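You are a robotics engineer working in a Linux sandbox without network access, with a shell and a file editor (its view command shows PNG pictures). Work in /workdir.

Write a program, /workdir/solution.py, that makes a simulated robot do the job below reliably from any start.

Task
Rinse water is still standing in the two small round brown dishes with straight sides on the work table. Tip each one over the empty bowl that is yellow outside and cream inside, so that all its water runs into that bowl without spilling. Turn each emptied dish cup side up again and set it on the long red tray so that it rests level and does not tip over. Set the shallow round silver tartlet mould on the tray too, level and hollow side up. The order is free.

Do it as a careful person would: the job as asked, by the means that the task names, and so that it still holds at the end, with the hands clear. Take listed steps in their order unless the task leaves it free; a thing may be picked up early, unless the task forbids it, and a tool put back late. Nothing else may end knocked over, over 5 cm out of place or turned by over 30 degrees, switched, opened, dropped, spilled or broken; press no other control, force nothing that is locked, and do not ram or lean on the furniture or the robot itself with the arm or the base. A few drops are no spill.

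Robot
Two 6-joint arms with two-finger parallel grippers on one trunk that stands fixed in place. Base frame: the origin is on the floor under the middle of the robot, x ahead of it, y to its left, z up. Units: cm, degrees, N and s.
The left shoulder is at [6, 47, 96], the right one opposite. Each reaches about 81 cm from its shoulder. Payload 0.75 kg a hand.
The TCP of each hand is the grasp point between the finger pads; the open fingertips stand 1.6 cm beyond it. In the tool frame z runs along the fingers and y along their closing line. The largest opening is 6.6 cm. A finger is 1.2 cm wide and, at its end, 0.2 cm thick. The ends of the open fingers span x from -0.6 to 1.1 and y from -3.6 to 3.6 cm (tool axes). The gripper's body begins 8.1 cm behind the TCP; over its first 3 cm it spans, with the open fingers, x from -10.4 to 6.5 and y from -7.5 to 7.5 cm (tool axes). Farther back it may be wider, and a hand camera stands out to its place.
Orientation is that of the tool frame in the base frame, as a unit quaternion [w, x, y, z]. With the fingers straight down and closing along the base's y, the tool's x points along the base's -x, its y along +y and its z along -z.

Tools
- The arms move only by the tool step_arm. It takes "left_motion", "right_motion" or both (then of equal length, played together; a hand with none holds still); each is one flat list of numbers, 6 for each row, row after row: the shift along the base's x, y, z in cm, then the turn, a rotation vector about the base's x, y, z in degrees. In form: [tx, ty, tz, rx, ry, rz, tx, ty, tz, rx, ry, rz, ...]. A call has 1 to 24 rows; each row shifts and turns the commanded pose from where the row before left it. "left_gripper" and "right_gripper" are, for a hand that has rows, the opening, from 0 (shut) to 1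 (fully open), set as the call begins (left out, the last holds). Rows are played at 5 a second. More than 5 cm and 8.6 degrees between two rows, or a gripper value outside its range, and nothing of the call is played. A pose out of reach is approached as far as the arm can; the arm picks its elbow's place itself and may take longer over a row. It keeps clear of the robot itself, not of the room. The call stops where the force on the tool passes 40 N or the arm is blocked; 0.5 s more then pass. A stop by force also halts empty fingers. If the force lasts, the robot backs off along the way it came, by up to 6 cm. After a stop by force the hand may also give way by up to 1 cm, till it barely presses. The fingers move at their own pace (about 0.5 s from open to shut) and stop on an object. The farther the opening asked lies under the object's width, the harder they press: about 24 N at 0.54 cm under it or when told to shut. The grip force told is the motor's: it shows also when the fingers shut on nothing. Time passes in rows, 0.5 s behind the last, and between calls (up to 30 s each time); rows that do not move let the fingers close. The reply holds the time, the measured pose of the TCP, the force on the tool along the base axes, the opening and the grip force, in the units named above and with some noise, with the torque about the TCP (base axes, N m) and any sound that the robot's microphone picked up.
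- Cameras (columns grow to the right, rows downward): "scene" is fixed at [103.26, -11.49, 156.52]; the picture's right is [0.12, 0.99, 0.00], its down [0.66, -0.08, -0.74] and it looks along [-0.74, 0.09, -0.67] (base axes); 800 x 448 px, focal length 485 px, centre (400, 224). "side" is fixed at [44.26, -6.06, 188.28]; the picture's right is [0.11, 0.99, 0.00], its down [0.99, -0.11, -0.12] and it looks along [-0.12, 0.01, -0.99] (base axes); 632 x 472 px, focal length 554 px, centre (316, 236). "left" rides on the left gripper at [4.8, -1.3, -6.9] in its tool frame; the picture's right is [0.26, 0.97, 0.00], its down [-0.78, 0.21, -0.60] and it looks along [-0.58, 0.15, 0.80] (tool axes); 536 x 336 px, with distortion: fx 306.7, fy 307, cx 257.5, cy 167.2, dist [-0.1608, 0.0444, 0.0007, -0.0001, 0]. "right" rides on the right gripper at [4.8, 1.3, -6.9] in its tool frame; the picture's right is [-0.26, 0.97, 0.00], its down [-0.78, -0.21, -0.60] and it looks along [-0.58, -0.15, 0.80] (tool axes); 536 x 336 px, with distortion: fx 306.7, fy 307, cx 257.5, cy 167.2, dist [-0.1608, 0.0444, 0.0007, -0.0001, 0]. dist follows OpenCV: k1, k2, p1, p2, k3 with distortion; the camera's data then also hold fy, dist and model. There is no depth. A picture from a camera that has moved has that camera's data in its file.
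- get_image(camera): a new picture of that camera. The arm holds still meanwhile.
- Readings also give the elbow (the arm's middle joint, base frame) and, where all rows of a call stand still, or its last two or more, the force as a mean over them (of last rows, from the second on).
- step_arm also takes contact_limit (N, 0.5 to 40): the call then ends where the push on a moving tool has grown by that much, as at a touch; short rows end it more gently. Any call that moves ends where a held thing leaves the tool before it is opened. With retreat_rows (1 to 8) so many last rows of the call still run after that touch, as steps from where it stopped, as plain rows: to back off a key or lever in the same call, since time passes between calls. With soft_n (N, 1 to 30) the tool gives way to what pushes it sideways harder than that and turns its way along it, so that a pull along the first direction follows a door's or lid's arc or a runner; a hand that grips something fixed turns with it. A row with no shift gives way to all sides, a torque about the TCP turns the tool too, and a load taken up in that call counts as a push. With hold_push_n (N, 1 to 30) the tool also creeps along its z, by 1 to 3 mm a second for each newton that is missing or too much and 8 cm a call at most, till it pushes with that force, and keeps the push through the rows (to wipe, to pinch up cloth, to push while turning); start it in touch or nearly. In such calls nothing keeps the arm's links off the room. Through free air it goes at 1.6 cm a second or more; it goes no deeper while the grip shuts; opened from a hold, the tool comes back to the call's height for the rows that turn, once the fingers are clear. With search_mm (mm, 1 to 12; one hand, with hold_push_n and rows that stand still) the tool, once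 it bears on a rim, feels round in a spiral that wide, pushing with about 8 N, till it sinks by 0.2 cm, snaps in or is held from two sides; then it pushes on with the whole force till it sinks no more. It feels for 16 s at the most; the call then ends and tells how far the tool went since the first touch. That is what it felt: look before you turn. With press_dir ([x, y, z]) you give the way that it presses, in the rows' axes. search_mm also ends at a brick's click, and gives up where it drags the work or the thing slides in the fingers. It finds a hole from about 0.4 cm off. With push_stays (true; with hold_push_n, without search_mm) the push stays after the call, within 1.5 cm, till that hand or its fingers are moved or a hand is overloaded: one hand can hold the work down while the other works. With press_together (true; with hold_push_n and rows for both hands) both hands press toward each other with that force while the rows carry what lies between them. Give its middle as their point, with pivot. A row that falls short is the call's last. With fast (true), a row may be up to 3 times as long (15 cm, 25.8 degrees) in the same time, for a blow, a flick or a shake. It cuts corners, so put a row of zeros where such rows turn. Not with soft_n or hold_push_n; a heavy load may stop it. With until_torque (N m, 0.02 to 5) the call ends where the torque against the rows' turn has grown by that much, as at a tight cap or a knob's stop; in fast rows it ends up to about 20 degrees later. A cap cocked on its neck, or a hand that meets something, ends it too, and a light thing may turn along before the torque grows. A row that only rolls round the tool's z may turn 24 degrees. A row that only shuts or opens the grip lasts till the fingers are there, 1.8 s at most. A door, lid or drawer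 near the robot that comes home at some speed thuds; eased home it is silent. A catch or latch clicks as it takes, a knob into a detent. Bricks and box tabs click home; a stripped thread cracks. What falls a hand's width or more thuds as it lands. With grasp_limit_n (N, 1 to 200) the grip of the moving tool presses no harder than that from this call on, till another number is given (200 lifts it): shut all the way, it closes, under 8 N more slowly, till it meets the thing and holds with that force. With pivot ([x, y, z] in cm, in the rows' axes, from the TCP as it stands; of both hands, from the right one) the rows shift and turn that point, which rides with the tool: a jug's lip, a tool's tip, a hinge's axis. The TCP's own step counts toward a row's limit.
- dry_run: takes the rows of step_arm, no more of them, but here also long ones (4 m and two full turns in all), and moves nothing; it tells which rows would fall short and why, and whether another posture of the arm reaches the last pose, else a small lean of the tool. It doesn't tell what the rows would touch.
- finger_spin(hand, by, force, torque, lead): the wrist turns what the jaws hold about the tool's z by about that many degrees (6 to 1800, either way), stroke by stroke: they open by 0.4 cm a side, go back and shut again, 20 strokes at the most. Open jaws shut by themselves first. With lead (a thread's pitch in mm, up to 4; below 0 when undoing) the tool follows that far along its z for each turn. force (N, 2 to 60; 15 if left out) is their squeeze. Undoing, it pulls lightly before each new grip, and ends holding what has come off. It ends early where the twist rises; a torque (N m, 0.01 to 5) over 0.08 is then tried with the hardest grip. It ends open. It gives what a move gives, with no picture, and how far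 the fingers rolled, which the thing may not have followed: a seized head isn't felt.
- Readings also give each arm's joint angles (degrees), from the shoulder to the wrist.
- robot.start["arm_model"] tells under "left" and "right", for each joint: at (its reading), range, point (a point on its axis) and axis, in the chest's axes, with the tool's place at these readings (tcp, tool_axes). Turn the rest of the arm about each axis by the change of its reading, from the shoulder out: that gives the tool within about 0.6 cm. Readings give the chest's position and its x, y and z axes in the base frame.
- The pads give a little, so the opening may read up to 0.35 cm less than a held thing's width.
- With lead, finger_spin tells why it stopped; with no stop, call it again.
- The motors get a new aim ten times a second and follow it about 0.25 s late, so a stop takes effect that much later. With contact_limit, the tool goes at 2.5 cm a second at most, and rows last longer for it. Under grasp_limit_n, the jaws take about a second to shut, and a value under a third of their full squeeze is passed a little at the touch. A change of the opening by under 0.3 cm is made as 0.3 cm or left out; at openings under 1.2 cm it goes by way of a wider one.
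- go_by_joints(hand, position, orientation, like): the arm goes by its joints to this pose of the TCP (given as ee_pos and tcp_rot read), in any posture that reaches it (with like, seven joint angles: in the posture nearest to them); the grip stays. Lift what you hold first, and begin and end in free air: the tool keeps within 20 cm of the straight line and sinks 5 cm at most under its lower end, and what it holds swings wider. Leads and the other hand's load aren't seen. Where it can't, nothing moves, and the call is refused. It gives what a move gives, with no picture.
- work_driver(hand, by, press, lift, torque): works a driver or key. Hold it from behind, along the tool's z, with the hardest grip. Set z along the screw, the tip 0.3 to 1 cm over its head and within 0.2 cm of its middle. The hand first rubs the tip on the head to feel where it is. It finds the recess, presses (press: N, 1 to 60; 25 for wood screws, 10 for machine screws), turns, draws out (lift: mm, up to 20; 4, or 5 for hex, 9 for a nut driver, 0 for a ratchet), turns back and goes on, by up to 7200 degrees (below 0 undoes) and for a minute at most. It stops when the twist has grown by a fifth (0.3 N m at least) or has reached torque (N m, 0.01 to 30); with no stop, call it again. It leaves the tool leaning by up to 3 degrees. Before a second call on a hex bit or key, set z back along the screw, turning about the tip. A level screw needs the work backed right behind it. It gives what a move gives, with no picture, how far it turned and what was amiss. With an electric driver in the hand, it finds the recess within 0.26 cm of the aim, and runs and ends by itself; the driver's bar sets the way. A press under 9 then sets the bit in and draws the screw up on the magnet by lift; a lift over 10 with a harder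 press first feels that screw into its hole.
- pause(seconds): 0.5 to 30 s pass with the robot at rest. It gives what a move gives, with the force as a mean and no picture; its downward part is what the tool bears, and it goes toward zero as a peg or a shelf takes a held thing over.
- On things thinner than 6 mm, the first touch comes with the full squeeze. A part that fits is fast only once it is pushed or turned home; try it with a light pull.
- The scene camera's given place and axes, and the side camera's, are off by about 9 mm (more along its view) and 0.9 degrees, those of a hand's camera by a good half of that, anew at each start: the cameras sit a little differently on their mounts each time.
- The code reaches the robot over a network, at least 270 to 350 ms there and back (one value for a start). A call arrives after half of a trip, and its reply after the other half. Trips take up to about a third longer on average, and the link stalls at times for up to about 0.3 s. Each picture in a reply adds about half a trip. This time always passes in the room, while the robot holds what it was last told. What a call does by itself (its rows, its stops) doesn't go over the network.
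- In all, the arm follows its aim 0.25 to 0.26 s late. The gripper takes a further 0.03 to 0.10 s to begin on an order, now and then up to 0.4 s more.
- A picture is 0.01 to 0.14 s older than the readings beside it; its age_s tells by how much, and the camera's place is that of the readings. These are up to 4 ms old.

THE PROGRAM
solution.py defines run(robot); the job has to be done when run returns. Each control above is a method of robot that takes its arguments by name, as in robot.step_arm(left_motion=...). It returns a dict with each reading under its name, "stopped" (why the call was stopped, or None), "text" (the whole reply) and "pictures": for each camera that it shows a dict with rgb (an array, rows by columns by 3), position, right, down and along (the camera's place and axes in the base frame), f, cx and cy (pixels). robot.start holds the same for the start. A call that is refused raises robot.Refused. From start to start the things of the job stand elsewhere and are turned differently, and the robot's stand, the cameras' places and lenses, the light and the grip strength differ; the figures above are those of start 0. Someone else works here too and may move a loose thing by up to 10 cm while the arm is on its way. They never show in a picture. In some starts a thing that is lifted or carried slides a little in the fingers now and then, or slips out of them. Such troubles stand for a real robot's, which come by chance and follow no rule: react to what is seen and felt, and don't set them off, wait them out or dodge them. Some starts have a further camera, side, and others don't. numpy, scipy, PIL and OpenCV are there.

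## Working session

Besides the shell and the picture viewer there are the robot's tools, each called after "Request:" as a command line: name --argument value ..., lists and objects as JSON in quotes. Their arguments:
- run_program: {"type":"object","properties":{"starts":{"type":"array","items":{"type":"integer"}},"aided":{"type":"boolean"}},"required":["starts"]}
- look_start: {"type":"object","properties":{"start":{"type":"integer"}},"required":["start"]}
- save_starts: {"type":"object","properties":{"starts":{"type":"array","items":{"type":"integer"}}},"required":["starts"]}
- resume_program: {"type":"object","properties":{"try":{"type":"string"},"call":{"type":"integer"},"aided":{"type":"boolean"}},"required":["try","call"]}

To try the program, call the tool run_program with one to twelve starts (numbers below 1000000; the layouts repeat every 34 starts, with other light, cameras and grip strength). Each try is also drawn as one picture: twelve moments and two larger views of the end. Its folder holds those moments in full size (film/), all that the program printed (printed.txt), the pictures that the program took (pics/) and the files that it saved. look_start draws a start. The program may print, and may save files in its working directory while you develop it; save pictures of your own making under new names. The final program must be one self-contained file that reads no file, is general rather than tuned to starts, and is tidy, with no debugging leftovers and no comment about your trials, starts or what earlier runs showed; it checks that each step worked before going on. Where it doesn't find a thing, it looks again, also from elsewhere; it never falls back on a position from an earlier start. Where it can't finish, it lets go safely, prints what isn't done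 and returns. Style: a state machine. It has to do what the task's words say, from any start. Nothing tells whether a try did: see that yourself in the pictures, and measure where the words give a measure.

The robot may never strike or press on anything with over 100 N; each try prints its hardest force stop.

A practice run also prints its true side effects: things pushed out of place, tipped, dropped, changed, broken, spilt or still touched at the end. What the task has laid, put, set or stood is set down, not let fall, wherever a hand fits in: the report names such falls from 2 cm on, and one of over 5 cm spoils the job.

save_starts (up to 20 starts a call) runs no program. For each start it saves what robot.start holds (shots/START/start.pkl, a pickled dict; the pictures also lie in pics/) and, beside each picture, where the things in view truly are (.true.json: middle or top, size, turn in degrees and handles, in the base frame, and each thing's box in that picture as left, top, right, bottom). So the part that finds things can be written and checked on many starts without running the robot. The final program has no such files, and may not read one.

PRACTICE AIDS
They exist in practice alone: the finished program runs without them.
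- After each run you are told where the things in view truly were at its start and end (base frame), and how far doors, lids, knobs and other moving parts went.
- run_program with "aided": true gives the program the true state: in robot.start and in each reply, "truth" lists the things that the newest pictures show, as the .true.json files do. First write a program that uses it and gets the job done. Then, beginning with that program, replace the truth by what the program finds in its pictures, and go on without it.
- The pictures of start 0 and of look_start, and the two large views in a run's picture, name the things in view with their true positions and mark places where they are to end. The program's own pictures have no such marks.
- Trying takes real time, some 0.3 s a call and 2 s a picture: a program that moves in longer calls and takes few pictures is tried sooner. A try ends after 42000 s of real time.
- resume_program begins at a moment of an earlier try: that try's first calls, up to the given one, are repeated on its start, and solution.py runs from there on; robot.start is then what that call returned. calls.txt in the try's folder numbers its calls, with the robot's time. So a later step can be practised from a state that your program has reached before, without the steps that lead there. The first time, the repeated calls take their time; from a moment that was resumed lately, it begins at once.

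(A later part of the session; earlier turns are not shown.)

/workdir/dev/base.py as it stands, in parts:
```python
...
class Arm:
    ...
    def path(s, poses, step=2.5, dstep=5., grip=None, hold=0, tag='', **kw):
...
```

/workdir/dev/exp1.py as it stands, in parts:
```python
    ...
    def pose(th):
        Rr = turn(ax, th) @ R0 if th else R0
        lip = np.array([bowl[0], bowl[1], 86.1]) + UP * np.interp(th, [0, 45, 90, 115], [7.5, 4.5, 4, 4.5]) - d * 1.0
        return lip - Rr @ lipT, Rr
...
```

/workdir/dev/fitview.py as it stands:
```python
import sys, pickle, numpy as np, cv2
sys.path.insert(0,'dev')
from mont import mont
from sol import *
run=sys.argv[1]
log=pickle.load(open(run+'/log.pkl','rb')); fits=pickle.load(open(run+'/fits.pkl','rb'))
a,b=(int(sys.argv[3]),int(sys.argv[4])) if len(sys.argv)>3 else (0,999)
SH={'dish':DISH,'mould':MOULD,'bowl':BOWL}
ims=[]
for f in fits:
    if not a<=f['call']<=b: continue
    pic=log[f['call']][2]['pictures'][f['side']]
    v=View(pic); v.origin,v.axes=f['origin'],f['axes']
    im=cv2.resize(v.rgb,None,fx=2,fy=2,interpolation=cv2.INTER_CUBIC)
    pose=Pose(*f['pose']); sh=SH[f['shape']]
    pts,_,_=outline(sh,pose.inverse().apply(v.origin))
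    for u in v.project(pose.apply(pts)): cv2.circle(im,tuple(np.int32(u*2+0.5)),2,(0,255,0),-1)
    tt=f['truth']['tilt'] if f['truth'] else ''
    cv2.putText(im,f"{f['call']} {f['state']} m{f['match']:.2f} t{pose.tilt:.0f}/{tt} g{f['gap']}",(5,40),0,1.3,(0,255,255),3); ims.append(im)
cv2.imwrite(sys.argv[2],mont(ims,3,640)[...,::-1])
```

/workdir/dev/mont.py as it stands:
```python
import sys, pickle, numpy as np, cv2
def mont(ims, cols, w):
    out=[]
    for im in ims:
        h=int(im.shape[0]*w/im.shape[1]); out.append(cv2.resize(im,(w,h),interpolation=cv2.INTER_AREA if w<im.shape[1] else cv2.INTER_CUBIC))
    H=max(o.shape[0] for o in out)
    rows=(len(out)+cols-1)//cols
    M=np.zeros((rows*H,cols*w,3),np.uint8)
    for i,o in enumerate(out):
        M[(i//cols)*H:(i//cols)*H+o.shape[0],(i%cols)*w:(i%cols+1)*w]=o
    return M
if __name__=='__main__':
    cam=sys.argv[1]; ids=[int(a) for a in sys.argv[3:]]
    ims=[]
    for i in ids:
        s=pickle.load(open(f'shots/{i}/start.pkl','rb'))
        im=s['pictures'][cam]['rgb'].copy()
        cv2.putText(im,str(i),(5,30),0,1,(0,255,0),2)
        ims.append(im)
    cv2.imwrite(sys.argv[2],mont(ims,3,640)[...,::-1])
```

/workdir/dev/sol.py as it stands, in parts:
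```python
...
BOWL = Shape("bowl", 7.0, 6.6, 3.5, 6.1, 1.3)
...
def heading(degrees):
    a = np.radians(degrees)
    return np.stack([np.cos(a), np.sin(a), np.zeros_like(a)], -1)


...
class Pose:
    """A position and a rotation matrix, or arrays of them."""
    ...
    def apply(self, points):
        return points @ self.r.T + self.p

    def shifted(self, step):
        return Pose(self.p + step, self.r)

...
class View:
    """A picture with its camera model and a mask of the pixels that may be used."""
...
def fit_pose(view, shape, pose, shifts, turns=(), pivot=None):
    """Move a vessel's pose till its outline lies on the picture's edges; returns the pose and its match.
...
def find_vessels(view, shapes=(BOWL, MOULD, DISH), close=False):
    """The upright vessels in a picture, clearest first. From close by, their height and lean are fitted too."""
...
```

```bash
cd /workdir && export OMP_NUM_THREADS=1 OPENBLAS_NUM_THREADS=1 && cat > dev/mouldgeo.py <<'E'
import sys, pickle, numpy as np
sys.path.insert(0,'dev')
from sol import *
for run in sys.argv[1:]:
    log=pickle.load(open(run+'/log.pkl','rb')); fits=pickle.load(open(run+'/fits.pkl','rb'))
    print('==',run); n=0
    for f in fits:
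        if f['shape']!='mould' or f['kind']!='fit_standing': continue
        n+=1
        if n>4: break
        tool=Pose(*f['tool']); pose=Pose(*f['pose']); side=f['side']; c=f['call']
        line=f"{c} gap {f['gap']}"
        for j in range(c-1,c+5):
            o=log[j][2]
            if log[j][0]!='step_arm': 
                if j>c: break
                continue
            p=np.array(o[side+'_ee_pos']); g=o[side+'_finger_gap']
            tips=Pose(p,tool.r).apply(np.array([[x,s*(g/2+.2),1.6] for x in(-.14,.83) for s in(-1,1)]))
            line+=f" | {j} low {tips[:,2].min()-(pose.p[2]-1.9):.2f} g{g} Fz {o[side+'_wrist_force'][2]}"+('*STOP' if o['stopped'] else '')
        print(line)
E
python dev/mouldgeo.py runs/009_start{1,2,3,4,5,6,7,9}; grep -n -B12 -A12 "left the tool" runs/009_start5/printed.txt | cut -c1-170 | grep -v '!!' | head -40
```

```text
== runs/009_start1
9 gap 3.69 | 8 low 4.26 g3.69 Fz 6.6 | 10 low 0.50 g2.2 Fz 7.5
11 gap 2.2 | 10 low 0.23 g2.2 Fz 7.5 | 12 low 0.23 g2.2 Fz 10.8 | 13 low 0.66 g0.15 Fz 5.2
== runs/009_start2
9 gap 3.7 | 8 low 3.61 g3.7 Fz 8.0 | 10 low 0.45 g2.2 Fz 7.5
11 gap 2.2 | 10 low 0.35 g2.2 Fz 7.5 | 12 low -0.12 g2.2 Fz 8.2 | 13 low -0.12 g2.18 Fz 2.9 | 14 low 0.43 g0.15 Fz 2.7
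== runs/009_start3
9 gap 3.71 | 8 low 4.22 g3.71 Fz 7.8 | 10 low 0.24 g2.2 Fz 7.4
11 gap 2.2 | 10 low 0.57 g2.2 Fz 7.4 | 12 low 0.57 g2.2 Fz 6.7*STOP | 13 low 0.62 g2.2 Fz 2.6 | 14 low 26.41 g2.2 Fz -9.7
22 gap 3.67 | 21 low 3.79 g3.67 Fz 8.3 | 23 low 0.49 g2.17 Fz 6.5
24 gap 2.17 | 23 low 0.76 g2.17 Fz 6.5 | 25 low 0.25 g2.24 Fz 25.4 | 26 low 0.28 g2.17 Fz 4.0*STOP | 27 low 0.28 g2.17 Fz 7.3 | 28 low 26.04 g2.17 Fz -9.6
== runs/009_start4
9 gap 3.7 | 8 low 4.21 g3.7 Fz 7.2 | 10 low 0.38 g2.2 Fz 5.7
11 gap 2.2 | 10 low 0.45 g2.2 Fz 5.7 | 12 low 0.19 g2.24 Fz 18.3 | 13 low 0.21 g2.19 Fz 4.9*STOP | 14 low 0.22 g2.2 Fz 4.7 | 15 low 26.20 g2.2 Fz -8.2
23 gap 3.69 | 22 low 4.21 g3.69 Fz 6.9 | 24 low 0.61 g2.18 Fz 6.7
25 gap 2.18 | 24 low 0.77 g2.18 Fz 6.7 | 26 low 0.41 g2.27 Fz 29.8 | 27 low 0.44 g2.24 Fz 15.5*STOP | 28 low 0.47 g2.18 Fz 4.1 | 29 low 26.56 g2.18 Fz -8.4
== runs/009_start5
9 gap 3.71 | 8 low 3.85 g3.71 Fz 5.8 | 10 low 0.46 g2.18 Fz 5.7
11 gap 2.18 | 10 low 0.40 g2.18 Fz 5.7 | 12 low 0.19 g2.22 Fz 12.6 | 13 low 0.65 g0.16 Fz 10.9
== runs/009_start6
9 gap 3.71 | 8 low 3.85 g3.71 Fz 7.8 | 10 low 0.27 g2.2 Fz 6.4
11 gap 2.2 | 10 low 0.49 g2.2 Fz 6.4 | 12 low 0.25 g2.21 Fz 20.6 | 13 low 0.27 g2.17 Fz 4.1*STOP | 14 low 0.28 g2.16 Fz 2.4 | 15 low 25.72 g2.2 Fz -10.1
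23 gap 3.69 | 22 low 3.62 g3.69 Fz 6.7 | 24 low 0.29 g2.18 Fz 5.7
25 gap 2.18 | 24 low 0.52 g2.18 Fz 5.7 | 26 low 0.37 g2.18 Fz 24.1 | 27 low 0.37 g2.17 Fz 5.9*STOP | 28 low 0.37 g2.16 Fz 4.6 | 29 low 25.78 g2.18 Fz -9.0
== runs/009_start7
11 gap 3.7 | 10 low 3.69 g3.7 Fz 5.3 | 12 low 1.30 g2.24 Fz 12.7
13 gap 2.24 | 12 low 0.87 g2.24 Fz 12.7 | 14 low 6.15 g2.2 Fz -5.1 | 15 low 6.16 g2.2 Fz -6.1 | 16 low 26.25 g2.2 Fz -9.3
24 gap 3.68 | 23 low 3.63 g3.68 Fz 4.0 | 25 low 0.79 g2.2 Fz 10.0
26 gap 2.2 | 25 low 0.51 g2.2 Fz 10.0 | 27 low 0.49 g2.22 Fz 16.1 | 28 low 0.50 g2.22 Fz 18.5 | 29 low 0.55 g0.5 Fz 10.3
== runs/009_start9
9 gap 3.7 | 8 low 3.34 g3.7 Fz 5.1 | 10 low 0.36 g2.2 Fz 5.1
11 gap 2.2 | 10 low 0.39 g2.2 Fz 5.1 | 12 low 0.21 g2.22 Fz 9.0 | 13 low 0.69 g0.17 Fz 5.9
69-    measure #92 bowl m 3.09 [36.7  2.3 85.8] moved [ 1.8 -0.5 -0.3] tilt 0.5 skew [ 0.5  0.1 -0.2] mount [-0.6   0.04 -0.15] 0.71 err [ 0.9 -1.  -0.3]
70-[168s #95] approach
71-    measure #96 dish m 2.11 [ 35.5 -26.6  84.1] moved [ 0.6  0.7 -0.1] tilt 1.4 skew [-0.4  1.1  0.1] mount [-0.6   0.04 -0.15] 0.71 wet True err [ 0.3 -0.7 -0.1]
72-[174s #99] grasp
73-    fit_standing #100 m 2.05 d(tool) [ 0.05  0.41 -0.03] dtilt 1.1 tilt 1 gap 4.49 err [ 0.1 -0.3 -0.1] true [35.2, -25.9, 82.1] 0
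74-    fit_standing #102 m 1.86 d(tool) [-0.07  0.08 -0.07] dtilt 0.2 tilt 0 gap 3.0 err [ 0.1 -0.2 -0. ] true [35.2, -25.9, 82.1] 0
75-      nudge [ 0.3   0.28 -0.37] -> z 83.29 lag [-0.55 -0.71  0.73] Fz 5.2
76-    fit_pinched #105 m 1.48 d(tool) [-0.62 -0.04  0.41] dtilt 2.4 tilt 3 gap 0.62 err [ 0.4 -0.4 -0.6] true [35.8, -25.4, 82.5] 6
77-[189s #106] lift
78-      nudge [0.  0.  4.5] -> z 86.50 lag [-0.71 -1.   -0.56] Fz -12.7
79-    fit_pinched #107 m 1.41 d(tool) [-0.64 -0.04  0.4 ] dtilt 5.5 tilt 5 gap 0.62 err [ 0.5 -0.2 -0.6] true [35.5, -25.8, 85.7] 5
80-[192s #108] over_bowl
82:over_bowl: stopped in row 6 (right hand): the held thing left the tool; the commanded pose is now the measured one
83-[196s #109] recover
84-[203s #112] survey
85-    [('bowl', [36.7, 2.3], ''), ('mould', [51.9, 21.5], 'placed'), ('dish', [52.8, 9.4], 'placed'), ('dish', [34.6, -25.3], 'wet')] [54.4  3.7]
86-[203s #114] plan
87-    right dish grip y [ 1.    0.   -0.07] z [-0.06 -0.37 -0.92]
88-[203s #114] approach
89-    measure #115 dish m 2.19 [ 34.7 -24.9  84.1] moved [ 0.1  0.4 -0.1] tilt 0.5 skew [-0.4  1.6  0. ] mount [-0.6   0.04 -0.15] 0.71 wet True err [ 0.3 -0.6 -0.1]
90-[210s #118] grasp
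91-    fit_standing #119 m 1.90 d(tool) [ 0.06  0.34 -0.12] dtilt 0.5 tilt 0 gap 4.49 err [ 0.1 -0.3  0. ] true [34.4, -24.3, 82.1] 0
92-    fit_standing #121 m 1.85 d(tool) [-0.09  0.07 -0.03] dtilt 0.6 tilt 1 gap 3.0 err [ 0.1 -0.2  0.1] true [34.4, -24.3, 82.1] 0
93-      nudge [ 0.37  0.17 -0.53] -> z 83.45 lag [-0.28 -0.17  0.3 ] Fz 5.4
94-    fit_pinched #124 m 1.68 d(tool) [-0.22 -0.12  0.12] dtilt 2.8 tilt 3 gap 0.35 err [ 0.3 -0.5 -0. ] true [34.6, -23.9, 82.2] 1
```

```bash
cd /workdir && export OMP_NUM_THREADS=1 OPENBLAS_NUM_THREADS=1 && cat > dev/calls.py <<'E'
import sys, pickle, numpy as np
log=pickle.load(open(sys.argv[1]+'/log.pkl','rb')); a,b=int(sys.argv[2]),int(sys.argv[3])
for i in range(a,b+1):
    n,k,o,tag=log[i]
    if n!='step_arm': print(i,tag,n,k); continue
    s='left' if 'left_motion' in k else 'right'; m=np.reshape(k[s+'_motion'],(-1,6))
    tr=[(t['name'][:3],t['centre'],t['tilt']) for t in o.get('truth') or [] if t['name'].startswith(sys.argv[4] if len(sys.argv)>4 else '#')]
    print(i,tag,s[0],f"t{o['t']}",len(m),m.sum(0).round(1),o[s+'_ee_pos'],'F',o[s+'_wrist_force'],'g',o[s+'_finger_gap'],o[s+'_finger_force'],'q',np.round(o[s+'_joint angles']).astype(int),tr,(o['stopped'] or '')[:60])
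E
python dev/calls.py runs/009_start5 102 111 ram | cut -c1-290; python dev/calls.py runs/009_start2 58 64 ram| cut -c1-290; python dev/calls.py runs/009_start7 80 96 | cut -c1-200; python - <<'E'
import pickle
s=pickle.load(open('shots/7/start.pkl','rb')); m=s['arm_model']['right']
for k in m: print(k,m[k])
E
```

```text
102 grasp get_image {'camera': 'right'}
103 grasp r t187.0 3 [ 0.3  0.3 -0.4  0.   0.   0. ] [34.31, -22.48, 83.29] F [-7.5, -5.3, 5.2] g 3.0 0.0 q [ 48  10   0 129 -33  26  55] [('ram', [53.1, 10.0, 82.5], 0), ('ram', [35.2, -25.9, 82.1], 0)] 
104 grasp r t189.1 5 [0. 0. 0. 0. 0. 0.] [34.4, -22.47, 83.3] F [-5.4, -4.4, 5.1] g 0.62 33.0 q [ 48  10   0 129 -32  25  54] [('ram', [53.1, 10.0, 82.5], 0), ('ram', [35.8, -25.5, 82.5], 6)] 
105 grasp get_image {'camera': 'right'}
106 lift r t192.3 8 [0.  0.  4.5 0.  0.  0. ] [34.15, -22.77, 86.5] F [1.8, 0.6, -12.7] g 0.62 33.0 q [ 48   6   0 127 -25  33  46] [('ram', [53.1, 10.0, 82.5], 0), ('ram', [35.5, -25.8, 85.7], 5)] 
107 lift get_image {'camera': 'right'}
108 over_bowl r t195.6 24 [-5.3 28.5  4.9 -5.5  0.2 27.6] [33.99, -20.28, 92.62] F [2.3, 2.2, 2.3] g 0.0 25.6 q [ 51   0   0 119 -21  43  41] [('ram', [53.1, 10.0, 82.5], 0), ('ram', [34.4, -24.3, 82.1], 0)] stopped in row 6 (right hand): the held thing left the tool;
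109 recover r t197.0 2 [0. 0. 0. 0. 0. 0.] [33.99, -20.29, 92.61] F [2.3, 2.6, 1.7] g 0.0 26.2 q [ 51   0   0 119 -21  43  41] [('ram', [53.1, 10.0, 82.5], 0), ('ram', [34.4, -24.3, 82.1], 0)] 
110 recover r t199.0 5 [0. 0. 0. 0. 0. 0.] [33.96, -20.28, 92.6] F [-3.6, -5.1, -2.0] g 3.0 0.0 q [ 51   0   0 119 -21  44  41] [('ram', [53.1, 10.0, 82.5], 0), ('ram', [34.4, -24.3, 82.1], 0)] 
111 recover r t202.7 14 [-10.3 -44.4  15.4   8.3  21.8 -67.4] [23.73, -64.15, 108.16] F [-5.9, 6.4, -7.3] g 3.0 0.1 q [-44 -22   0 108   0  92   1] [('ram', [53.1, 10.0, 82.5], 0), ('ram', [34.4, -24.3, 82.1], 0)] 
58 grasp r t97.5 3 [ 0.6  0.1  0.3  0.   0.  -0. ] [30.71, -31.97, 82.73] F [-12.1, -4.0, 0.2] g 2.99 0.1 q [ 21   0   0 145  38  24 -94] [('ram', [37.1, 13.7, 82.1], 0), ('ram', [33.7, -33.3, 82.1], 0)] 
59 grasp r t99.6 5 [0. 0. 0. 0. 0. 0.] [30.74, -32.0, 82.73] F [-7.0, -2.1, 0.5] g 0.37 33.0 q [ 21   0   0 145  38  24 -94] [('ram', [37.1, 13.7, 82.1], 0), ('ram', [33.7, -33.0, 82.4], 5)] 
60 grasp get_image {'camera': 'right'}
61 lift r t103.4 8 [0.  0.  4.5 0.  0.  0. ] [30.48, -32.14, 86.46] F [-1.0, -2.5, 0.7] g 0.0 26.0 q [ 22  -7   0 142  26  33 -81] [('ram', [37.1, 13.7, 82.1], 0), ('ram', [33.7, -32.6, 82.1], 0)] stopped in row 8 (right hand): the held thing left the tool;
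62 recover r t104.7 2 [0. 0. 0. 0. 0. 0.] [30.48, -32.13, 86.46] F [-1.3, -2.2, 0.6] g 0.0 26.1 q [ 22  -7   0 142  26  33 -81] [('ram', [37.1, 13.7, 82.1], 0), ('ram', [33.7, -32.6, 82.1], 0)] 
63 recover r t106.7 5 [0. 0. 0. 0. 0. 0.] [30.54, -32.04, 86.52] F [0.0, 2.6, 0.2] g 2.99 0.1 q [ 21  -7   0 142  27  33 -82] [('ram', [37.1, 13.7, 82.1], 0), ('ram', [33.7, -32.6, 82.1], 0)] 
64 recover r t112.0 21 [  -6.8  -32.5   21.5   -6.4   25.3 -124.4] [23.91, -64.35, 107.97] F [-7.1, 8.5, -9.8] g 2.99 0.0 q [-41 -20   0 106  -4  95   2] [('ram', [37.1, 13.7, 82.1], 0), ('ram', [33.7, -32.6, 82.1], 0)] 
80 pour r t139.1 7 [ -0.3   0.4   1.4 -17.3 -10.    0. ] [43.61, -10.79, 94.65] F [-10.1, -15.2, -3.3] g 0.56 33.0 q [ 51  18   0  96 -30  40  21] [] 
81 pour get_image {'camera': 'right'}
82 pour r t145.4 24 [ -1.8   3.3   2.5 -49.4 -18.3 -11.1] [41.97, -7.29, 96.86] F [-9.3, -24.7, -1.4] g 0.56 32.6 q [ 68  45   0  61 -65  94  24] [] 
83 pour r t146.5 1 [-0.1  0.2  0.1 -2.  -1.1  0. ] [41.78, -7.02, 97.12] F [-8.2, -24.6, -1.9] g 0.56 32.9 q [ 68  46   0  60 -67  96  23] [] 
84 pour get_image {'camera': 'right'}
85 pour r t152.5 23 [ -2.7   4.6   1.3 -34.6 -20.    0. ] [39.31, -2.39, 98.4] F [-5.1, -16.9, 3.1] g 0.56 33.0 q [  72   66    0   44 -101  111    1] [] 
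86 pour get_image {'camera': 'right'}
87 pour r t154.4 21 [  4.8  -8.3  -6.1  91.7  59.1 -10.9] [39.1, -2.45, 98.42] F [-10.0, -32.3, 5.1] g 0.56 32.9 q [  72   70    0   35 -101  113   -8] [] 
88 recover r t155.6 2 [0. 0. 0. 0. 0. 0.] [39.1, -2.46, 98.43] F [-8.7, -29.2, 4.5] g 0.56 33.1 q [  72   70    0   35 -101  113   -8] [] 
89 recover r t161.3 24 [  4.9 -37.6 -12.5  91.   59.8  -3.7] [43.99, -40.18, 87.05] F [3.8, 1.3, 5.5] g 0.56 33.2 q [  6   9   0 118  12  41 -44] [] 
90 recover r t162.5 2 [ 0.   0.   0.2 -0.  -0.  -0. ] [43.93, -40.14, 86.97] F [-3.3, -0.8, 0.8] g 0.56 32.6 q [  6   9   0 118  12  41 -44] [] 
91 recover r t164.5 6 [ 0.1  0.1 -2.  -0.  -0.  -0. ] [44.14, -40.16, 85.04] F [4.9, 0.1, 4.3] g 0.56 33.0 q [  6  12   0 119  13  38 -44] [] 
92 recover r t165.9 3 [ 0.   0.  -0.3  0.  -0.  -0. ] [44.16, -40.14, 84.89] F [4.4, 1.0, 4.8] g 0.56 33.3 q [  6  12   0 119  13  38 -45] [] 
93 recover r t167.3 3 [ 0.   0.  -0.3  0.  -0.   0. ] [44.22, -40.13, 84.42] F [3.4, -0.6, 5.0] g 0.56 32.9 q [  6  13   0 119  13  37 -45] [] 
94 recover r t168.8 3 [ 0.   0.  -0.3 -0.  -0.  -0. ] [44.23, -40.14, 84.02] F [4.2, 0.3, 5.8] g 0.56 33.0 q [  6  13   0 120  13  36 -45] [] 
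95 recover r t170.2 3 [ 0.   0.  -0.3  0.   0.   0. ] [44.19, -40.14, 83.66] F [4.7, 0.2, 5.5] g 0.56 33.0 q [  6  14   0 120  14  35 -46] [] 
96 recover r t171.6 3 [ 0.   0.  -0.3  0.  -0.   0. ] [44.27, -40.11, 83.55] F [3.0, 0.7, 8.9] g 0.56 33.3 q [  6  14   0 120  14  35 -46] [] 
at [60.42, 17.98, 0.0, 56.95, 0.02, 105.88, 60.34]
range [[-175.0, 175.0], [-104.0, 70.0], [0.0, 0.0], [2.0, 178.0], [-175.0, 175.0], [-105.0, 126.0], [-175.0, 175.0]]
point [[6.0, -47.0, -4.81], [6.0, -47.0, 0.0], [6.0, -47.0, 0.0], [13.37, -34.02, 26.7], [22.9, -17.22, 31.9], [27.67, -8.83, 34.5], [27.59, -8.95, 24.02]]
axis [[0.0, 0.0, 1.0], [-0.8696, 0.4937, 0.0], [0.0, 0.0, 0.0], [-0.8696, 0.4937, 0.0], [0.4767, 0.8397, 0.26], [-0.8697, 0.4936, 0.0004], [-0.0073, -0.0121, -0.9999]]
slides [False, False, False, False, False, False, False]
tcp [27.53, -9.07, 14.52]
tool_axes [[-1.0, -0.0007, 0.0065], [-0.0007, 0.9999, -0.0121], [-0.0065, -0.0121, -0.9999]]
```

```bash
cd /workdir && export OMP_NUM_THREADS=1 OPENBLAS_NUM_THREADS=1 && for s in 2 7; do echo == $s; grep -v -e '!!' -e nudge -e fit_pinched -e '^\[.*\(lift\|over_\|pour\|place\|approach\|sight\|plan\|survey\)' -e '^    \[' runs/009_start$s/printed.txt | cut -c1-200 | sed 's/skew.*mount [^]]*\]//' | head -42; done; cat > dev/slides.py <<'E'
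import sys, pickle, numpy as np
from scipy.spatial.transform import Rotation as R
for run in sys.argv[1:]:
    log=pickle.load(open(run+'/log.pkl','rb')); line=''
    for i,(n,k,o,tag) in enumerate(log):
        if n!='step_arm': continue
        s='left' if 'left_motion' in k else 'right'
        if k.get(s+'_gripper')==0: 
            if line: print(line)
            line=f'{run[-7:]} {s[0]} #{i}'; t0=o['t']; on=True; prev=None
        if not line or not on: continue
        if k.get(s+'_gripper',0)>0 or tag=='place': on=False; continue
        p=np.array(o[s+'_ee_pos']); w,x,y,z=o[s+'_tcp_rot']; r=R.from_quat([x,y,z,w]).as_matrix()
        T=[t for t in o['truth'] if t['name'][:3] in('ram','tar')]
        if not T: continue
        t=min(T,key=lambda t:np.linalg.norm(t['centre']-p)); d=(t['centre']-p)@r
        if prev is None: line+=' '+t['name'][:3]+str(d.round(1))
        else: line+=f" |{tag[:6]} {o['t']-t0:.0f}s {d[2]-prev[2]:+.1f} g{o[s+'_finger_gap']:.2f}"
        prev=d if prev is None else prev
    print(line)
E
python dev/slides.py runs/009_start{2,5,7,9,4} | cut -c1-260
```

```text
== 2
    left mould grip y [ 0.89  0.   -0.45] z [-0.45  0.   -0.89]
    measure #5 mould m 2.11 [36.3 36.2 81.5] moved [-0.3  0.9 -0.4] tilt 1.5  0.68 err [-0.1 -0.5 -0.4]
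[10s #8] grasp
    fit_standing #9 m 2.33 d(tool) [ 0.03 -0.46 -0.36] dtilt 1.3 tilt 1 gap 3.7 err [-0.  -0.8  0.1] true [36.4, 36.7, 81.0] 0
    fit_standing #11 m 2.25 d(tool) [-0.14 -0.05 -0.09] dtilt 1.0 tilt 1 gap 2.2 err [ 0.1 -0.7  0.2] true [36.4, 36.7, 81.0] 0
[59s #38] inspect
    measure #39 mould m 2.58 [53.7 15.6 81.8] moved [-0.8  0.4  0.4] tilt 2.8  0.68 err [ 0.3  0.4 -0.6]
    right dish grip y [ 1.    0.   -0.07] z [-0.06 -0.37 -0.92]
    measure #44 bowl m 2.93 [35.1 -8.  85.8] moved [-0.3 -0.4 -0.3] tilt 3.4  0.71 err [-0.3 -0.6 -0.4]
    measure #50 dish m 1.74 [ 33.3 -31.9  83.3] moved [ 0.3  1.7 -0.9] tilt 8.5  0.71 wet True err [-0.4  1.4 -0.9]
[84s #53] grasp
    fit_standing #54 m 2.06 d(tool) [ 0.62 -0.62 -0.78] dtilt 3.9 tilt 4 gap 4.51 err [-0.1  0.6 -0.4] true [33.7, -33.3, 82.1] 0
    fit_standing #56 m 1.78 d(tool) [-0.   -0.69  0.17] dtilt 2.7 tilt 3 gap 2.99 err [ 0.7  0.5 -0.6] true [33.7, -33.3, 82.1] 0
lift: stopped in row 8 (right hand): the held thing left the tool; the commanded pose is now the measured one
[103s #62] recover
    right dish grip y [ 1.    0.   -0.07] z [-0.06 -0.37 -0.92]
    measure #68 dish m 1.95 [ 33.4 -32.1  84.1] moved [ 0.2  0.  -0.1] tilt 5.8  0.71 wet True err [-0.3  0.5 -0.1]
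[120s #71] grasp
    fit_standing #72 m 1.99 d(tool) [-0.1  -0.57 -0.16] dtilt 1.1 tilt 1 gap 4.51 err [0.3 0.4 0.1] true [33.7, -32.6, 82.1] 0
    fit_standing #74 m 1.99 d(tool) [-0.04 -0.15 -0.12] dtilt 0.9 tilt 1 gap 2.99 err [0.4 0.4 0.3] true [33.7, -32.6, 82.1] 0
[193s #109] inspect
    measure #110 dish m 2.51 [52.2 -6.7 84.2] moved [-1.5  0.2  0.1] tilt 3.0  0.71 wet False err [ 0.1 -0.7 -0.4]
    left dish grip y [-1.    0.    0.07] z [-0.06  0.53 -0.85]
    measure #119 bowl m 2.48 [36.3 -6.6 85.6] moved [ 1.3  1.4 -0.2] tilt 0.9  0.68 err [ 0.9  0.8 -0.6]
    measure #125 dish m 2.31 [52.7 17.  83.5] moved [15.2  2.8 -0.7] tilt 1.8  0.68 wet True err [15.6  3.3 -0.7]
    left dish grip y [ 1.    0.   -0.07] z [-0.06 -0.53 -0.85]
    measure #131 dish m 1.92 [48.  14.7 84.9] moved [-4.6 -2.4  1.4] tilt 0.7  0.68 wet False err [10.9  1.   0.7]
    left dish grip y [-1.    0.    0.07] z [-0.06  0.53 -0.85]
    measure #137 dish m 1.74 [48.7 17.6 82.2] moved [ 0.6  2.9 -2.8] tilt 5.4  0.68 wet False err [11.6  3.9 -2. ]
[253s #140] grasp
    fit_standing #141 m 1.42 d(tool) [-0.89 -0.65 -0.07] dtilt 2.4 tilt 2 gap 4.49 err [12.2  3.  -1.5] true [37.1, 13.7, 82.1] 0
    fit_standing #143 m 1.18 d(tool) [-0.81 -0.31  0.09] dtilt 5.1 tilt 5 gap 2.97 err [12.6  2.7 -1.2] true [37.1, 13.7, 82.1] 0
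grasp: the dish is not in the fingers
[267s #147] recover
    left dish grip y [-1.    0.    0.07] z [-0.06  0.53 -0.85]
    measure #155 dish m 2.33 [53.3 17.2 83.4] moved [15.8  3.  -0.8] tilt 1.1  0.68 wet True err [16.2  3.5 -0.8]
    left dish grip y [ 1.    0.   -0.07] z [-0.06 -0.53 -0.85]
    measure #161 dish m 1.81 [48.8 16.9 83.4] moved [-4.5 -0.3 -0.1] tilt 2.9  0.68 wet False err [11.7  3.2 -0.8]
    left dish grip y [-1.    0.    0.07] z [-0.06  0.53 -0.85]
    measure #169 dish m 2.37 [53.1 17.1 83.3] moved [ 4.3  0.3 -0.1] tilt 1.6  0.68 wet True err [16.   3.4 -0.9]
    left dish grip y [ 1.    0.   -0.07] z [-0.06 -0.53 -0.85]
    measure #179 dish m 2.28 [37.8 14.8 84.3] moved [-15.3  -2.4   1.1] tilt 0.5  0.68 wet True err [0.7 1.1 0.1]
== 7
    left mould grip y [ 0.89  0.   -0.45] z [-0.45  0.   -0.89]
    measure #7 mould m 2.25 [55.6 35.4 81.3] moved [-1.1  2.6 -0.6] tilt 0.7  0.62 err [-0.2  0.5 -0.6]
[14s #10] grasp
    fit_standing #11 m 2.39 d(tool) [-0.03 -0.33  0.41] dtilt 1.2 tilt 1 gap 3.7 err [ 0.2  0.2 -0.8] true [55.8, 34.9, 81.0] 0
    fit_standing #13 m 2.49 d(tool) [-0.3  -1.21  0.18] dtilt 1.2 tilt 1 gap 2.24 err [ 0.2  0.2 -0.5] true [56.9, 34.4, 81.1] 3
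grasp: the mould has left its place
[26s #15] recover
    left mould grip y [ 0.89  0.   -0.45] z [-0.45  0.   -0.89]
    measure #20 mould m 2.31 [56.9 34.7 81.3] moved [ 1.3 -0.7  0. ] tilt 0.6  0.62 err [-0.   0.5 -0.6]
[38s #23] grasp
    fit_standing #24 m 2.45 d(tool) [-0.01 -0.29  0.39] dtilt 0.8 tilt 1 gap 3.68 err [ 0.3  0.2 -0.8] true [56.9, 34.2, 81.0] 0
    fit_standing #26 m 2.42 d(tool) [ 0.09 -0.1  -0.27] dtilt 0.4 tilt 0 gap 2.2 err [ 0.2  0.1 -0.5] true [56.9, 34.2, 81.0] 0
[86s #53] inspect
    measure #54 mould m 2.80 [58.1 16.5 82.1] moved [-1.1  0.1  0.9] tilt 2.4  0.62 err [-0.2 -0.1 -0.3]
    right dish grip y [-1.    0.    0.07] z [-0.06  0.37 -0.92]
    measure #59 bowl m 2.95 [40.  -3.5 86.2] moved [-0.8  0.7  0.1] tilt 4.4  0.59 err [-1.   1.5  0. ]
    measure #63 dish m 2.25 [ 41.3 -36.8  84.1] moved [ 0.7 -0.3 -0.1] tilt 1.1  0.78 wet True err [-0.4  0.7 -0.1]
[109s #66] grasp
    fit_standing #67 m 1.94 d(tool) [ 0.14 -0.45  0.13] dtilt 1.9 tilt 2 gap 4.5 err [-0.3  0.4 -0.3] true [41.7, -37.5, 82.1] 0
    fit_standing #69 m 1.39 d(tool) [-0.42 -0.25  0.34] dtilt 1.9 tilt 2 gap 3.0 err [ 0.4  0.5 -0.5] true [41.7, -37.5, 82.1] 0
pour: the right arm fell short of its aim
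[154s #88] recover
    right dish grip y [-1.    0.    0.07] z [-0.06  0.37 -0.92]
    measure #107 dish m 2.12 [ 41.8 -37.1  84.1] moved [ 0.3 -0.2 -0.1] tilt 0.2  0.78 wet False err [-0.4  0.7 -0.1]
[192s #110] grasp
    fit_standing #111 m 1.86 d(tool) [ 0.03 -0.61  0.41] dtilt 2.6 tilt 3 gap 4.5 err [-0.1  0.3 -0.5] true [42.2, -37.8, 82.1] 0
    fit_standing #113 m 1.30 d(tool) [-0.62 -0.14  0.59] dtilt 2.5 tilt 2 gap 3.0 err [ 0.8  0.6 -0.9] true [42.2, -37.8, 82.1] 0
[239s #138] inspect
    measure #139 dish m 2.54 [ 57.8 -11.5  84.8] moved [-1.  -0.5  0.8] tilt 1.9  0.78 wet False err [-0.2  1.   0.2]
    left dish grip y [-1.    0.    0.07] z [-0.06  0.53 -0.85]
    measure #144 bowl m 2.53 [41. -5. 86.] moved [ 1.  -1.5 -0.2] tilt 1.0  0.62 err [-0.   0.  -0.2]
    measure #148 dish m 1.98 [41.6 18.4 84.1] moved [ 0.2  0.7 -0.1] tilt 0.7  0.62 wet True err [ 0.  -0.1 -0.1]
[262s #151] grasp
    fit_standing #152 m 2.04 d(tool) [-0.12  0.05 -0.19] dtilt 0.5 tilt 0 gap 4.48 err [ 0.1 -0.1  0.2] true [41.6, 18.5, 82.1] 0
    fit_standing #154 m 1.99 d(tool) [-0.05  0.04 -0.04] dtilt 0.4 tilt 0 gap 2.96 err [ 0.1 -0.   0.2] true [41.6, 18.5, 82.1] 0
[332s #189] inspect
    measure #190 dish m 2.53 [61.4  4.5 84.6] moved [-0.  -0.2 -1.2] tilt 0.4  0.62 wet False err [ 0.1 -0.2 -0. ]
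[334s #193] clear_hands
Done: both dishes are emptied and on the tray with the mould.
_start2 l #14 tar[ 0.5 -2.4  2.6] |lift 3s -0.0 g0.15 |over_t 8s -0.3 g0.15
_start2 r #59 ram[ 0.7 -3.   0.4] |lift 4s +3.9 g0.00 |recove 5s +3.9 g0.00
_start2 r #77 ram[ 1.5 -3.   1. ] |lift 3s +0.0 g0.31 |over_b 9s -0.1 g0.31 |pour 14s +0.4 g0.31 |pour 20s +1.3 g0.31 |pour 26s +1.3 g0.31 |pour 32s -0.0 g0.31 |over_t 36s -0.0 g0.31
_start2 l #145 tar[-2.6  3.7  3.5] |recove 2s -0.0 g0.00
_start2 l #191 ram[1.  3.3 1. ] |lift 3s -0.0 g0.59 |over_b 9s +0.0 g0.53 |pour 14s +0.1 g0.51 |pour 20s +0.5 g0.51 |pour 26s +0.7 g0.51 |pour 32s -0.0 g0.51 |over_t 37s -0.1 g0.44
_start5 l #13 tar[1.2 3.4 2.7] |lift 3s +0.0 g0.16 |over_t 8s +0.1 g0.16
_start5 l #56 ram[1.1 3.6 1.4] |lift 3s +0.1 g0.31 |over_b 8s +0.2 g0.31 |pour 13s +0.1 g0.31 |pour 19s -0.0 g0.31 |pour 25s -0.1 g0.31 |pour 31s +0.1 g0.31 |over_t 36s +0.3 g0.31
_start5 r #104 ram[ 0.2 -3.3  1. ] |lift 3s +0.0 g0.62 |over_b 6s +8.4 g0.00 |recove 8s +8.4 g0.00
_start5 r #123 ram[ 0.6 -3.2  1.3] |lift 3s -0.0 g0.35 |over_b 10s +0.1 g0.31 |pour 15s +0.2 g0.31 |pour 21s +0.1 g0.31 |pour 27s +0.2 g0.31 |pour 33s +0.2 g0.31 |over_t 38s +0.4 g0.31
_start7 l #29 tar[ 1.2 -3.3  2.4] |lift 3s +0.1 g0.50 |over_t 7s +0.5 g0.16
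_start7 r #71 ram[0.1 3.2 0.9] |lift 3s +0.1 g0.56 |over_b 9s +0.1 g0.56 |over_b 11s +0.2 g0.56 |pour 15s +0.5 g0.56 |pour 21s +1.3 g0.56 |pour 22s +1.2 g0.56 |pour 28s +1.3 g0.56 |pour 30s +1.4 g0.56 |recove 32s +1.4 g0.56 |recove 37s +0.2 g0.56 |recove 38s +
_start7 r #115 ram[0.2 3.1 0.5] |lift 3s +0.1 g0.40 |over_t 8s +0.2 g0.40
_start7 l #156 ram[1.  3.4 1.4] |lift 3s +2.1 g0.52 |over_b 9s +2.1 g0.52 |pour 13s +2.1 g0.50 |pour 20s +2.1 g0.50 |pour 26s +1.9 g0.48 |pour 31s +2.1 g0.46 |over_t 36s +1.4 g0.28 |over_t 39s +1.4 g0.28
_start9 l #13 tar[ 1.7 -2.9  3.1] |lift 3s +0.2 g0.17 |over_t 7s -0.1 g0.17
_start9 r #53 ram[ 1.2 -2.5  1.1] |lift 3s +0.1 g0.40 |over_b 9s -0.1 g0.40 |pour 13s -0.1 g0.40 |pour 19s -0.0 g0.38 |pour 25s +0.0 g0.38 |pour 31s -0.0 g0.38 |over_t 35s -0.1 g0.36
_start9 l #103 ram[0.3 2.3 1.1] |lift 3s -0.1 g0.80 |over_b 9s -0.0 g0.65 |over_b 11s +0.1 g0.65 |pour 16s +0.3 g0.65 |pour 22s +1.2 g0.63 |pour 28s +1.2 g0.63 |pour 33s -0.0 g0.63 |over_t 38s +0.1 g0.63
_start4 r #58 ram[-0.1 -3.   1.2] |lift 3s -0.0 g0.39 |over_b 9s +0.1 g0.39 |pour 14s +0.4 g0.39 |pour 20s +0.6 g0.37 |pour 21s +0.7 g0.37 |pour 28s +0.8 g0.36 |pour 33s +0.1 g0.37 |over_t 37s +0.3 g0.36
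_start4 l #108 ram[0.9 4.7 1.4] |lift 3s +0.0 g0.82 |over_b 9s -0.0 g0.82 |pour 13s -0.2 g0.82 |pour 19s -0.8 g0.81 |pour 25s -0.8 g0.81 |pour 31s -0.1 g0.81 |over_t 35s -0.0 g0.80 |over_t 39s -0.1 g0.79
_start4 l #153 tar[1.2 3.7 3. ] |lift 3s +0.1 g0.15 |over_t 9s -0.2 g0.15
```

```bash
cd /workdir && export OMP_NUM_THREADS=1 OPENBLAS_NUM_THREADS=1 && cat > dev/t1.py <<'E'
import sys, pickle, numpy as np
sys.path.insert(0,'dev')
from sol import *
F=[]
for s in (1,2,3,4,5,6,7,9):
    log=pickle.load(open(f'runs/009_start{s}/log.pkl','rb')); line=f'{s}:'
    for i,(n,k,o,tag) in enumerate(log):
        if n=='step_arm' and tag not in('grasp','recover'):
            sd='left' if 'left_motion' in k else 'right'
            F.append((np.linalg.norm(o[sd+'_wrist_force']),s,i,tag,np.round(o[sd+'_joint angles']).astype(int).tolist()))
        if n=='get_image' and tag=='over_bowl' and k['camera'] in('scene','side'):
            v=View(o['pictures'][k['camera']]); v0=View(log[0][2]['pictures'][k['camera']])
            b0=find_vessels(v0,(BOWL,)); b=find_vessels(v,(BOWL,))
            if not b0: continue
            p,m=fit_pose(v,BOWL,b0[0].pose,0.5*np.eye(3)[:2])
            far=max(fit_pose(v,BOWL,b0[0].pose.shifted(d*heading(np.array(a))),0.5*np.eye(3)[:2])[1] for a in(0.,90.,180.,270.) for d in(3,6))
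            line+=f" {k['camera'][:2]} {'Y' if b else 'n'} {m:.1f}/{far:.1f}"
    print(line)
F.sort(reverse=True)
for f in F[:14]: print(f'{f[0]:.0f}',*f[1:])
E
python dev/t1.py; python dev/calls.py runs/009_start7 10 12 tar | cut -c1-200; python dev/calls.py runs/009_start4 170 174| cut -c1-200
```

```text
1: si Y 1.8/1.8 sc Y 1.9/1.9 si Y 1.8/1.8 sc Y 1.9/1.7
2: si Y 1.8/1.6 sc Y 1.8/1.8 si Y 1.8/1.6 sc Y 1.9/1.9
3: si Y 1.9/1.4 sc n 1.8/1.8 si Y 1.8/1.6 sc Y 1.6/1.4
4: si Y 1.9/1.4 sc Y 2.2/2.2 si Y 2.0/1.6 sc Y 1.8/1.7
5: si Y 1.7/1.6 sc Y 1.9/1.9 si Y 1.7/1.7 sc Y 1.9/1.8
6: si Y 1.8/1.7 sc Y 1.8/1.3 si Y 1.9/1.4 sc Y 1.7/1.7
7: si Y 2.0/2.0 sc Y 1.8/1.2 si Y 2.1/2.1 sc Y 1.7/1.6
9: si Y 1.7/1.6 sc Y 2.2/2.2 si Y 1.8/1.8 sc Y 2.0/1.8
35 4 170 inspect [32, 53, 0, 36, 10, 67, -112]
35 7 180 place [38, 55, 0, 42, 10, 54, -37]
34 7 87 pour [72, 70, 0, 35, -101, 113, -8]
32 7 164 pour [64, 41, 0, 58, -4, 53, 26]
30 7 188 place [37, 46, 0, 54, 11, 51, -39]
30 7 160 over_bowl [70, 43, 0, 53, -25, 60, 34]
30 4 169 place [36, 49, 0, 55, 9, 54, -110]
29 2 199 pour [69, 35, 0, 73, -2, 37, 28]
28 7 170 pour [68, 42, 0, 56, -19, 56, 32]
28 9 124 place [45, 46, 0, 59, 1, 50, 2]
27 7 189 inspect [32, 39, 0, 67, 15, 48, -47]
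27 3 86 place [39, 42, 0, 61, 14, 62, -35]
27 7 138 inspect [41, 38, 0, 66, -12, 62, 37]
27 5 131 pour [63, 45, 0, 50, 10, 76, 11]
10 grasp l t19.8 9 [ 1.5  4.8 -7.5 -0.2 -0.7  0. ] [50.67, 39.77, 85.27] F [-4.8, 1.1, 5.3] g 3.7 0.1 q [  2  18   0 115  40  28  19] [('tar', [55.8, 34.9, 81.0], 0)] 
11 grasp get_image {'camera': 'left'}
12 grasp l t22.8 8 [ 1.9 -1.4 -3.5  0.   0.   0. ] [52.64, 38.54, 82.54] F [-13.9, 4.1, 12.7] g 2.24 1.5 q [  3  24   0 112  44  25  16] [('tar', [56.9, 34.4, 81.1], 3)] 
170 inspect l t298.3 6 [ 4.3  2.1  3.2  0.  -0.  -0. ] [59.96, 9.81, 91.18] F [-29.6, 18.0, -3.4] g 6.6 0.0 q [  32   53    0   36   10   67 -112] [] 
171 inspect get_image {'camera': 'left'}
172 survey get_image {'camera': 'side'}
173 survey get_image {'camera': 'scene'}
174 clear_hands l t302.8 24 [ -31.8   48.4   14.6   20.9  -25.3 -152.7] [60.05, 9.83, 96.75] F [-13.8, 8.9, -2.6] g 6.6 0.0 q [  32   58    0   16    9   82 -110] [] 
```

```bash
cd /workdir && export OMP_NUM_THREADS=1 OPENBLAS_NUM_THREADS=1 && python dev/fitview.py runs/009_start7 view/f.jpg 7 30; python dev/calls.py runs/009_start7 23 29 tar | cut -c1-200
```

```text
23 grasp l t44.2 9 [ 2.8  4.2 -7.2  0.3  0.6 -0. ] [51.6, 39.25, 85.21] F [-12.8, 1.6, 4.0] g 3.68 0.1 q [  2  19   0 112  36  30  24] [('tar', [56.9, 34.2, 81.0], 0)] 
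24 grasp get_image {'camera': 'left'}
25 grasp l t47.3 8 [ 2.3 -1.6 -3.4 -0.   0.  -0. ] [53.95, 37.73, 82.04] F [-15.2, 2.0, 10.0] g 2.2 0.4 q [  4  27   0 107  38  27  22] [('tar', [56.9, 34.2, 81.0], 0)] 
26 grasp get_image {'camera': 'left'}
27 grasp l t49.3 3 [ 0.  -0.3 -0.5  0.   0.   0. ] [54.22, 37.61, 82.03] F [-21.0, 5.6, 16.1] g 2.22 1.7 q [  4  27   0 107  39  26  23] [('tar', [56.9, 34.2, 81.0], 0)] 
28 grasp l t50.7 3 [-0.2 -0.2 -0.4 -0.   0.  -0. ] [54.43, 37.46, 82.04] F [-6.2, 5.4, 18.5] g 2.22 0.8 q [  5  27   0 107  40  26  22] [('tar', [56.9, 34.2, 81.0], 0)] 
29 grasp l t52.7 5 [0. 0. 0. 0. 0. 0.] [54.52, 37.32, 81.69] F [0.2, 1.9, 10.3] g 0.5 33.2 q [  5  28   0 107  41  25  21] [('tar', [56.9, 33.8, 81.3], 6)] 
```

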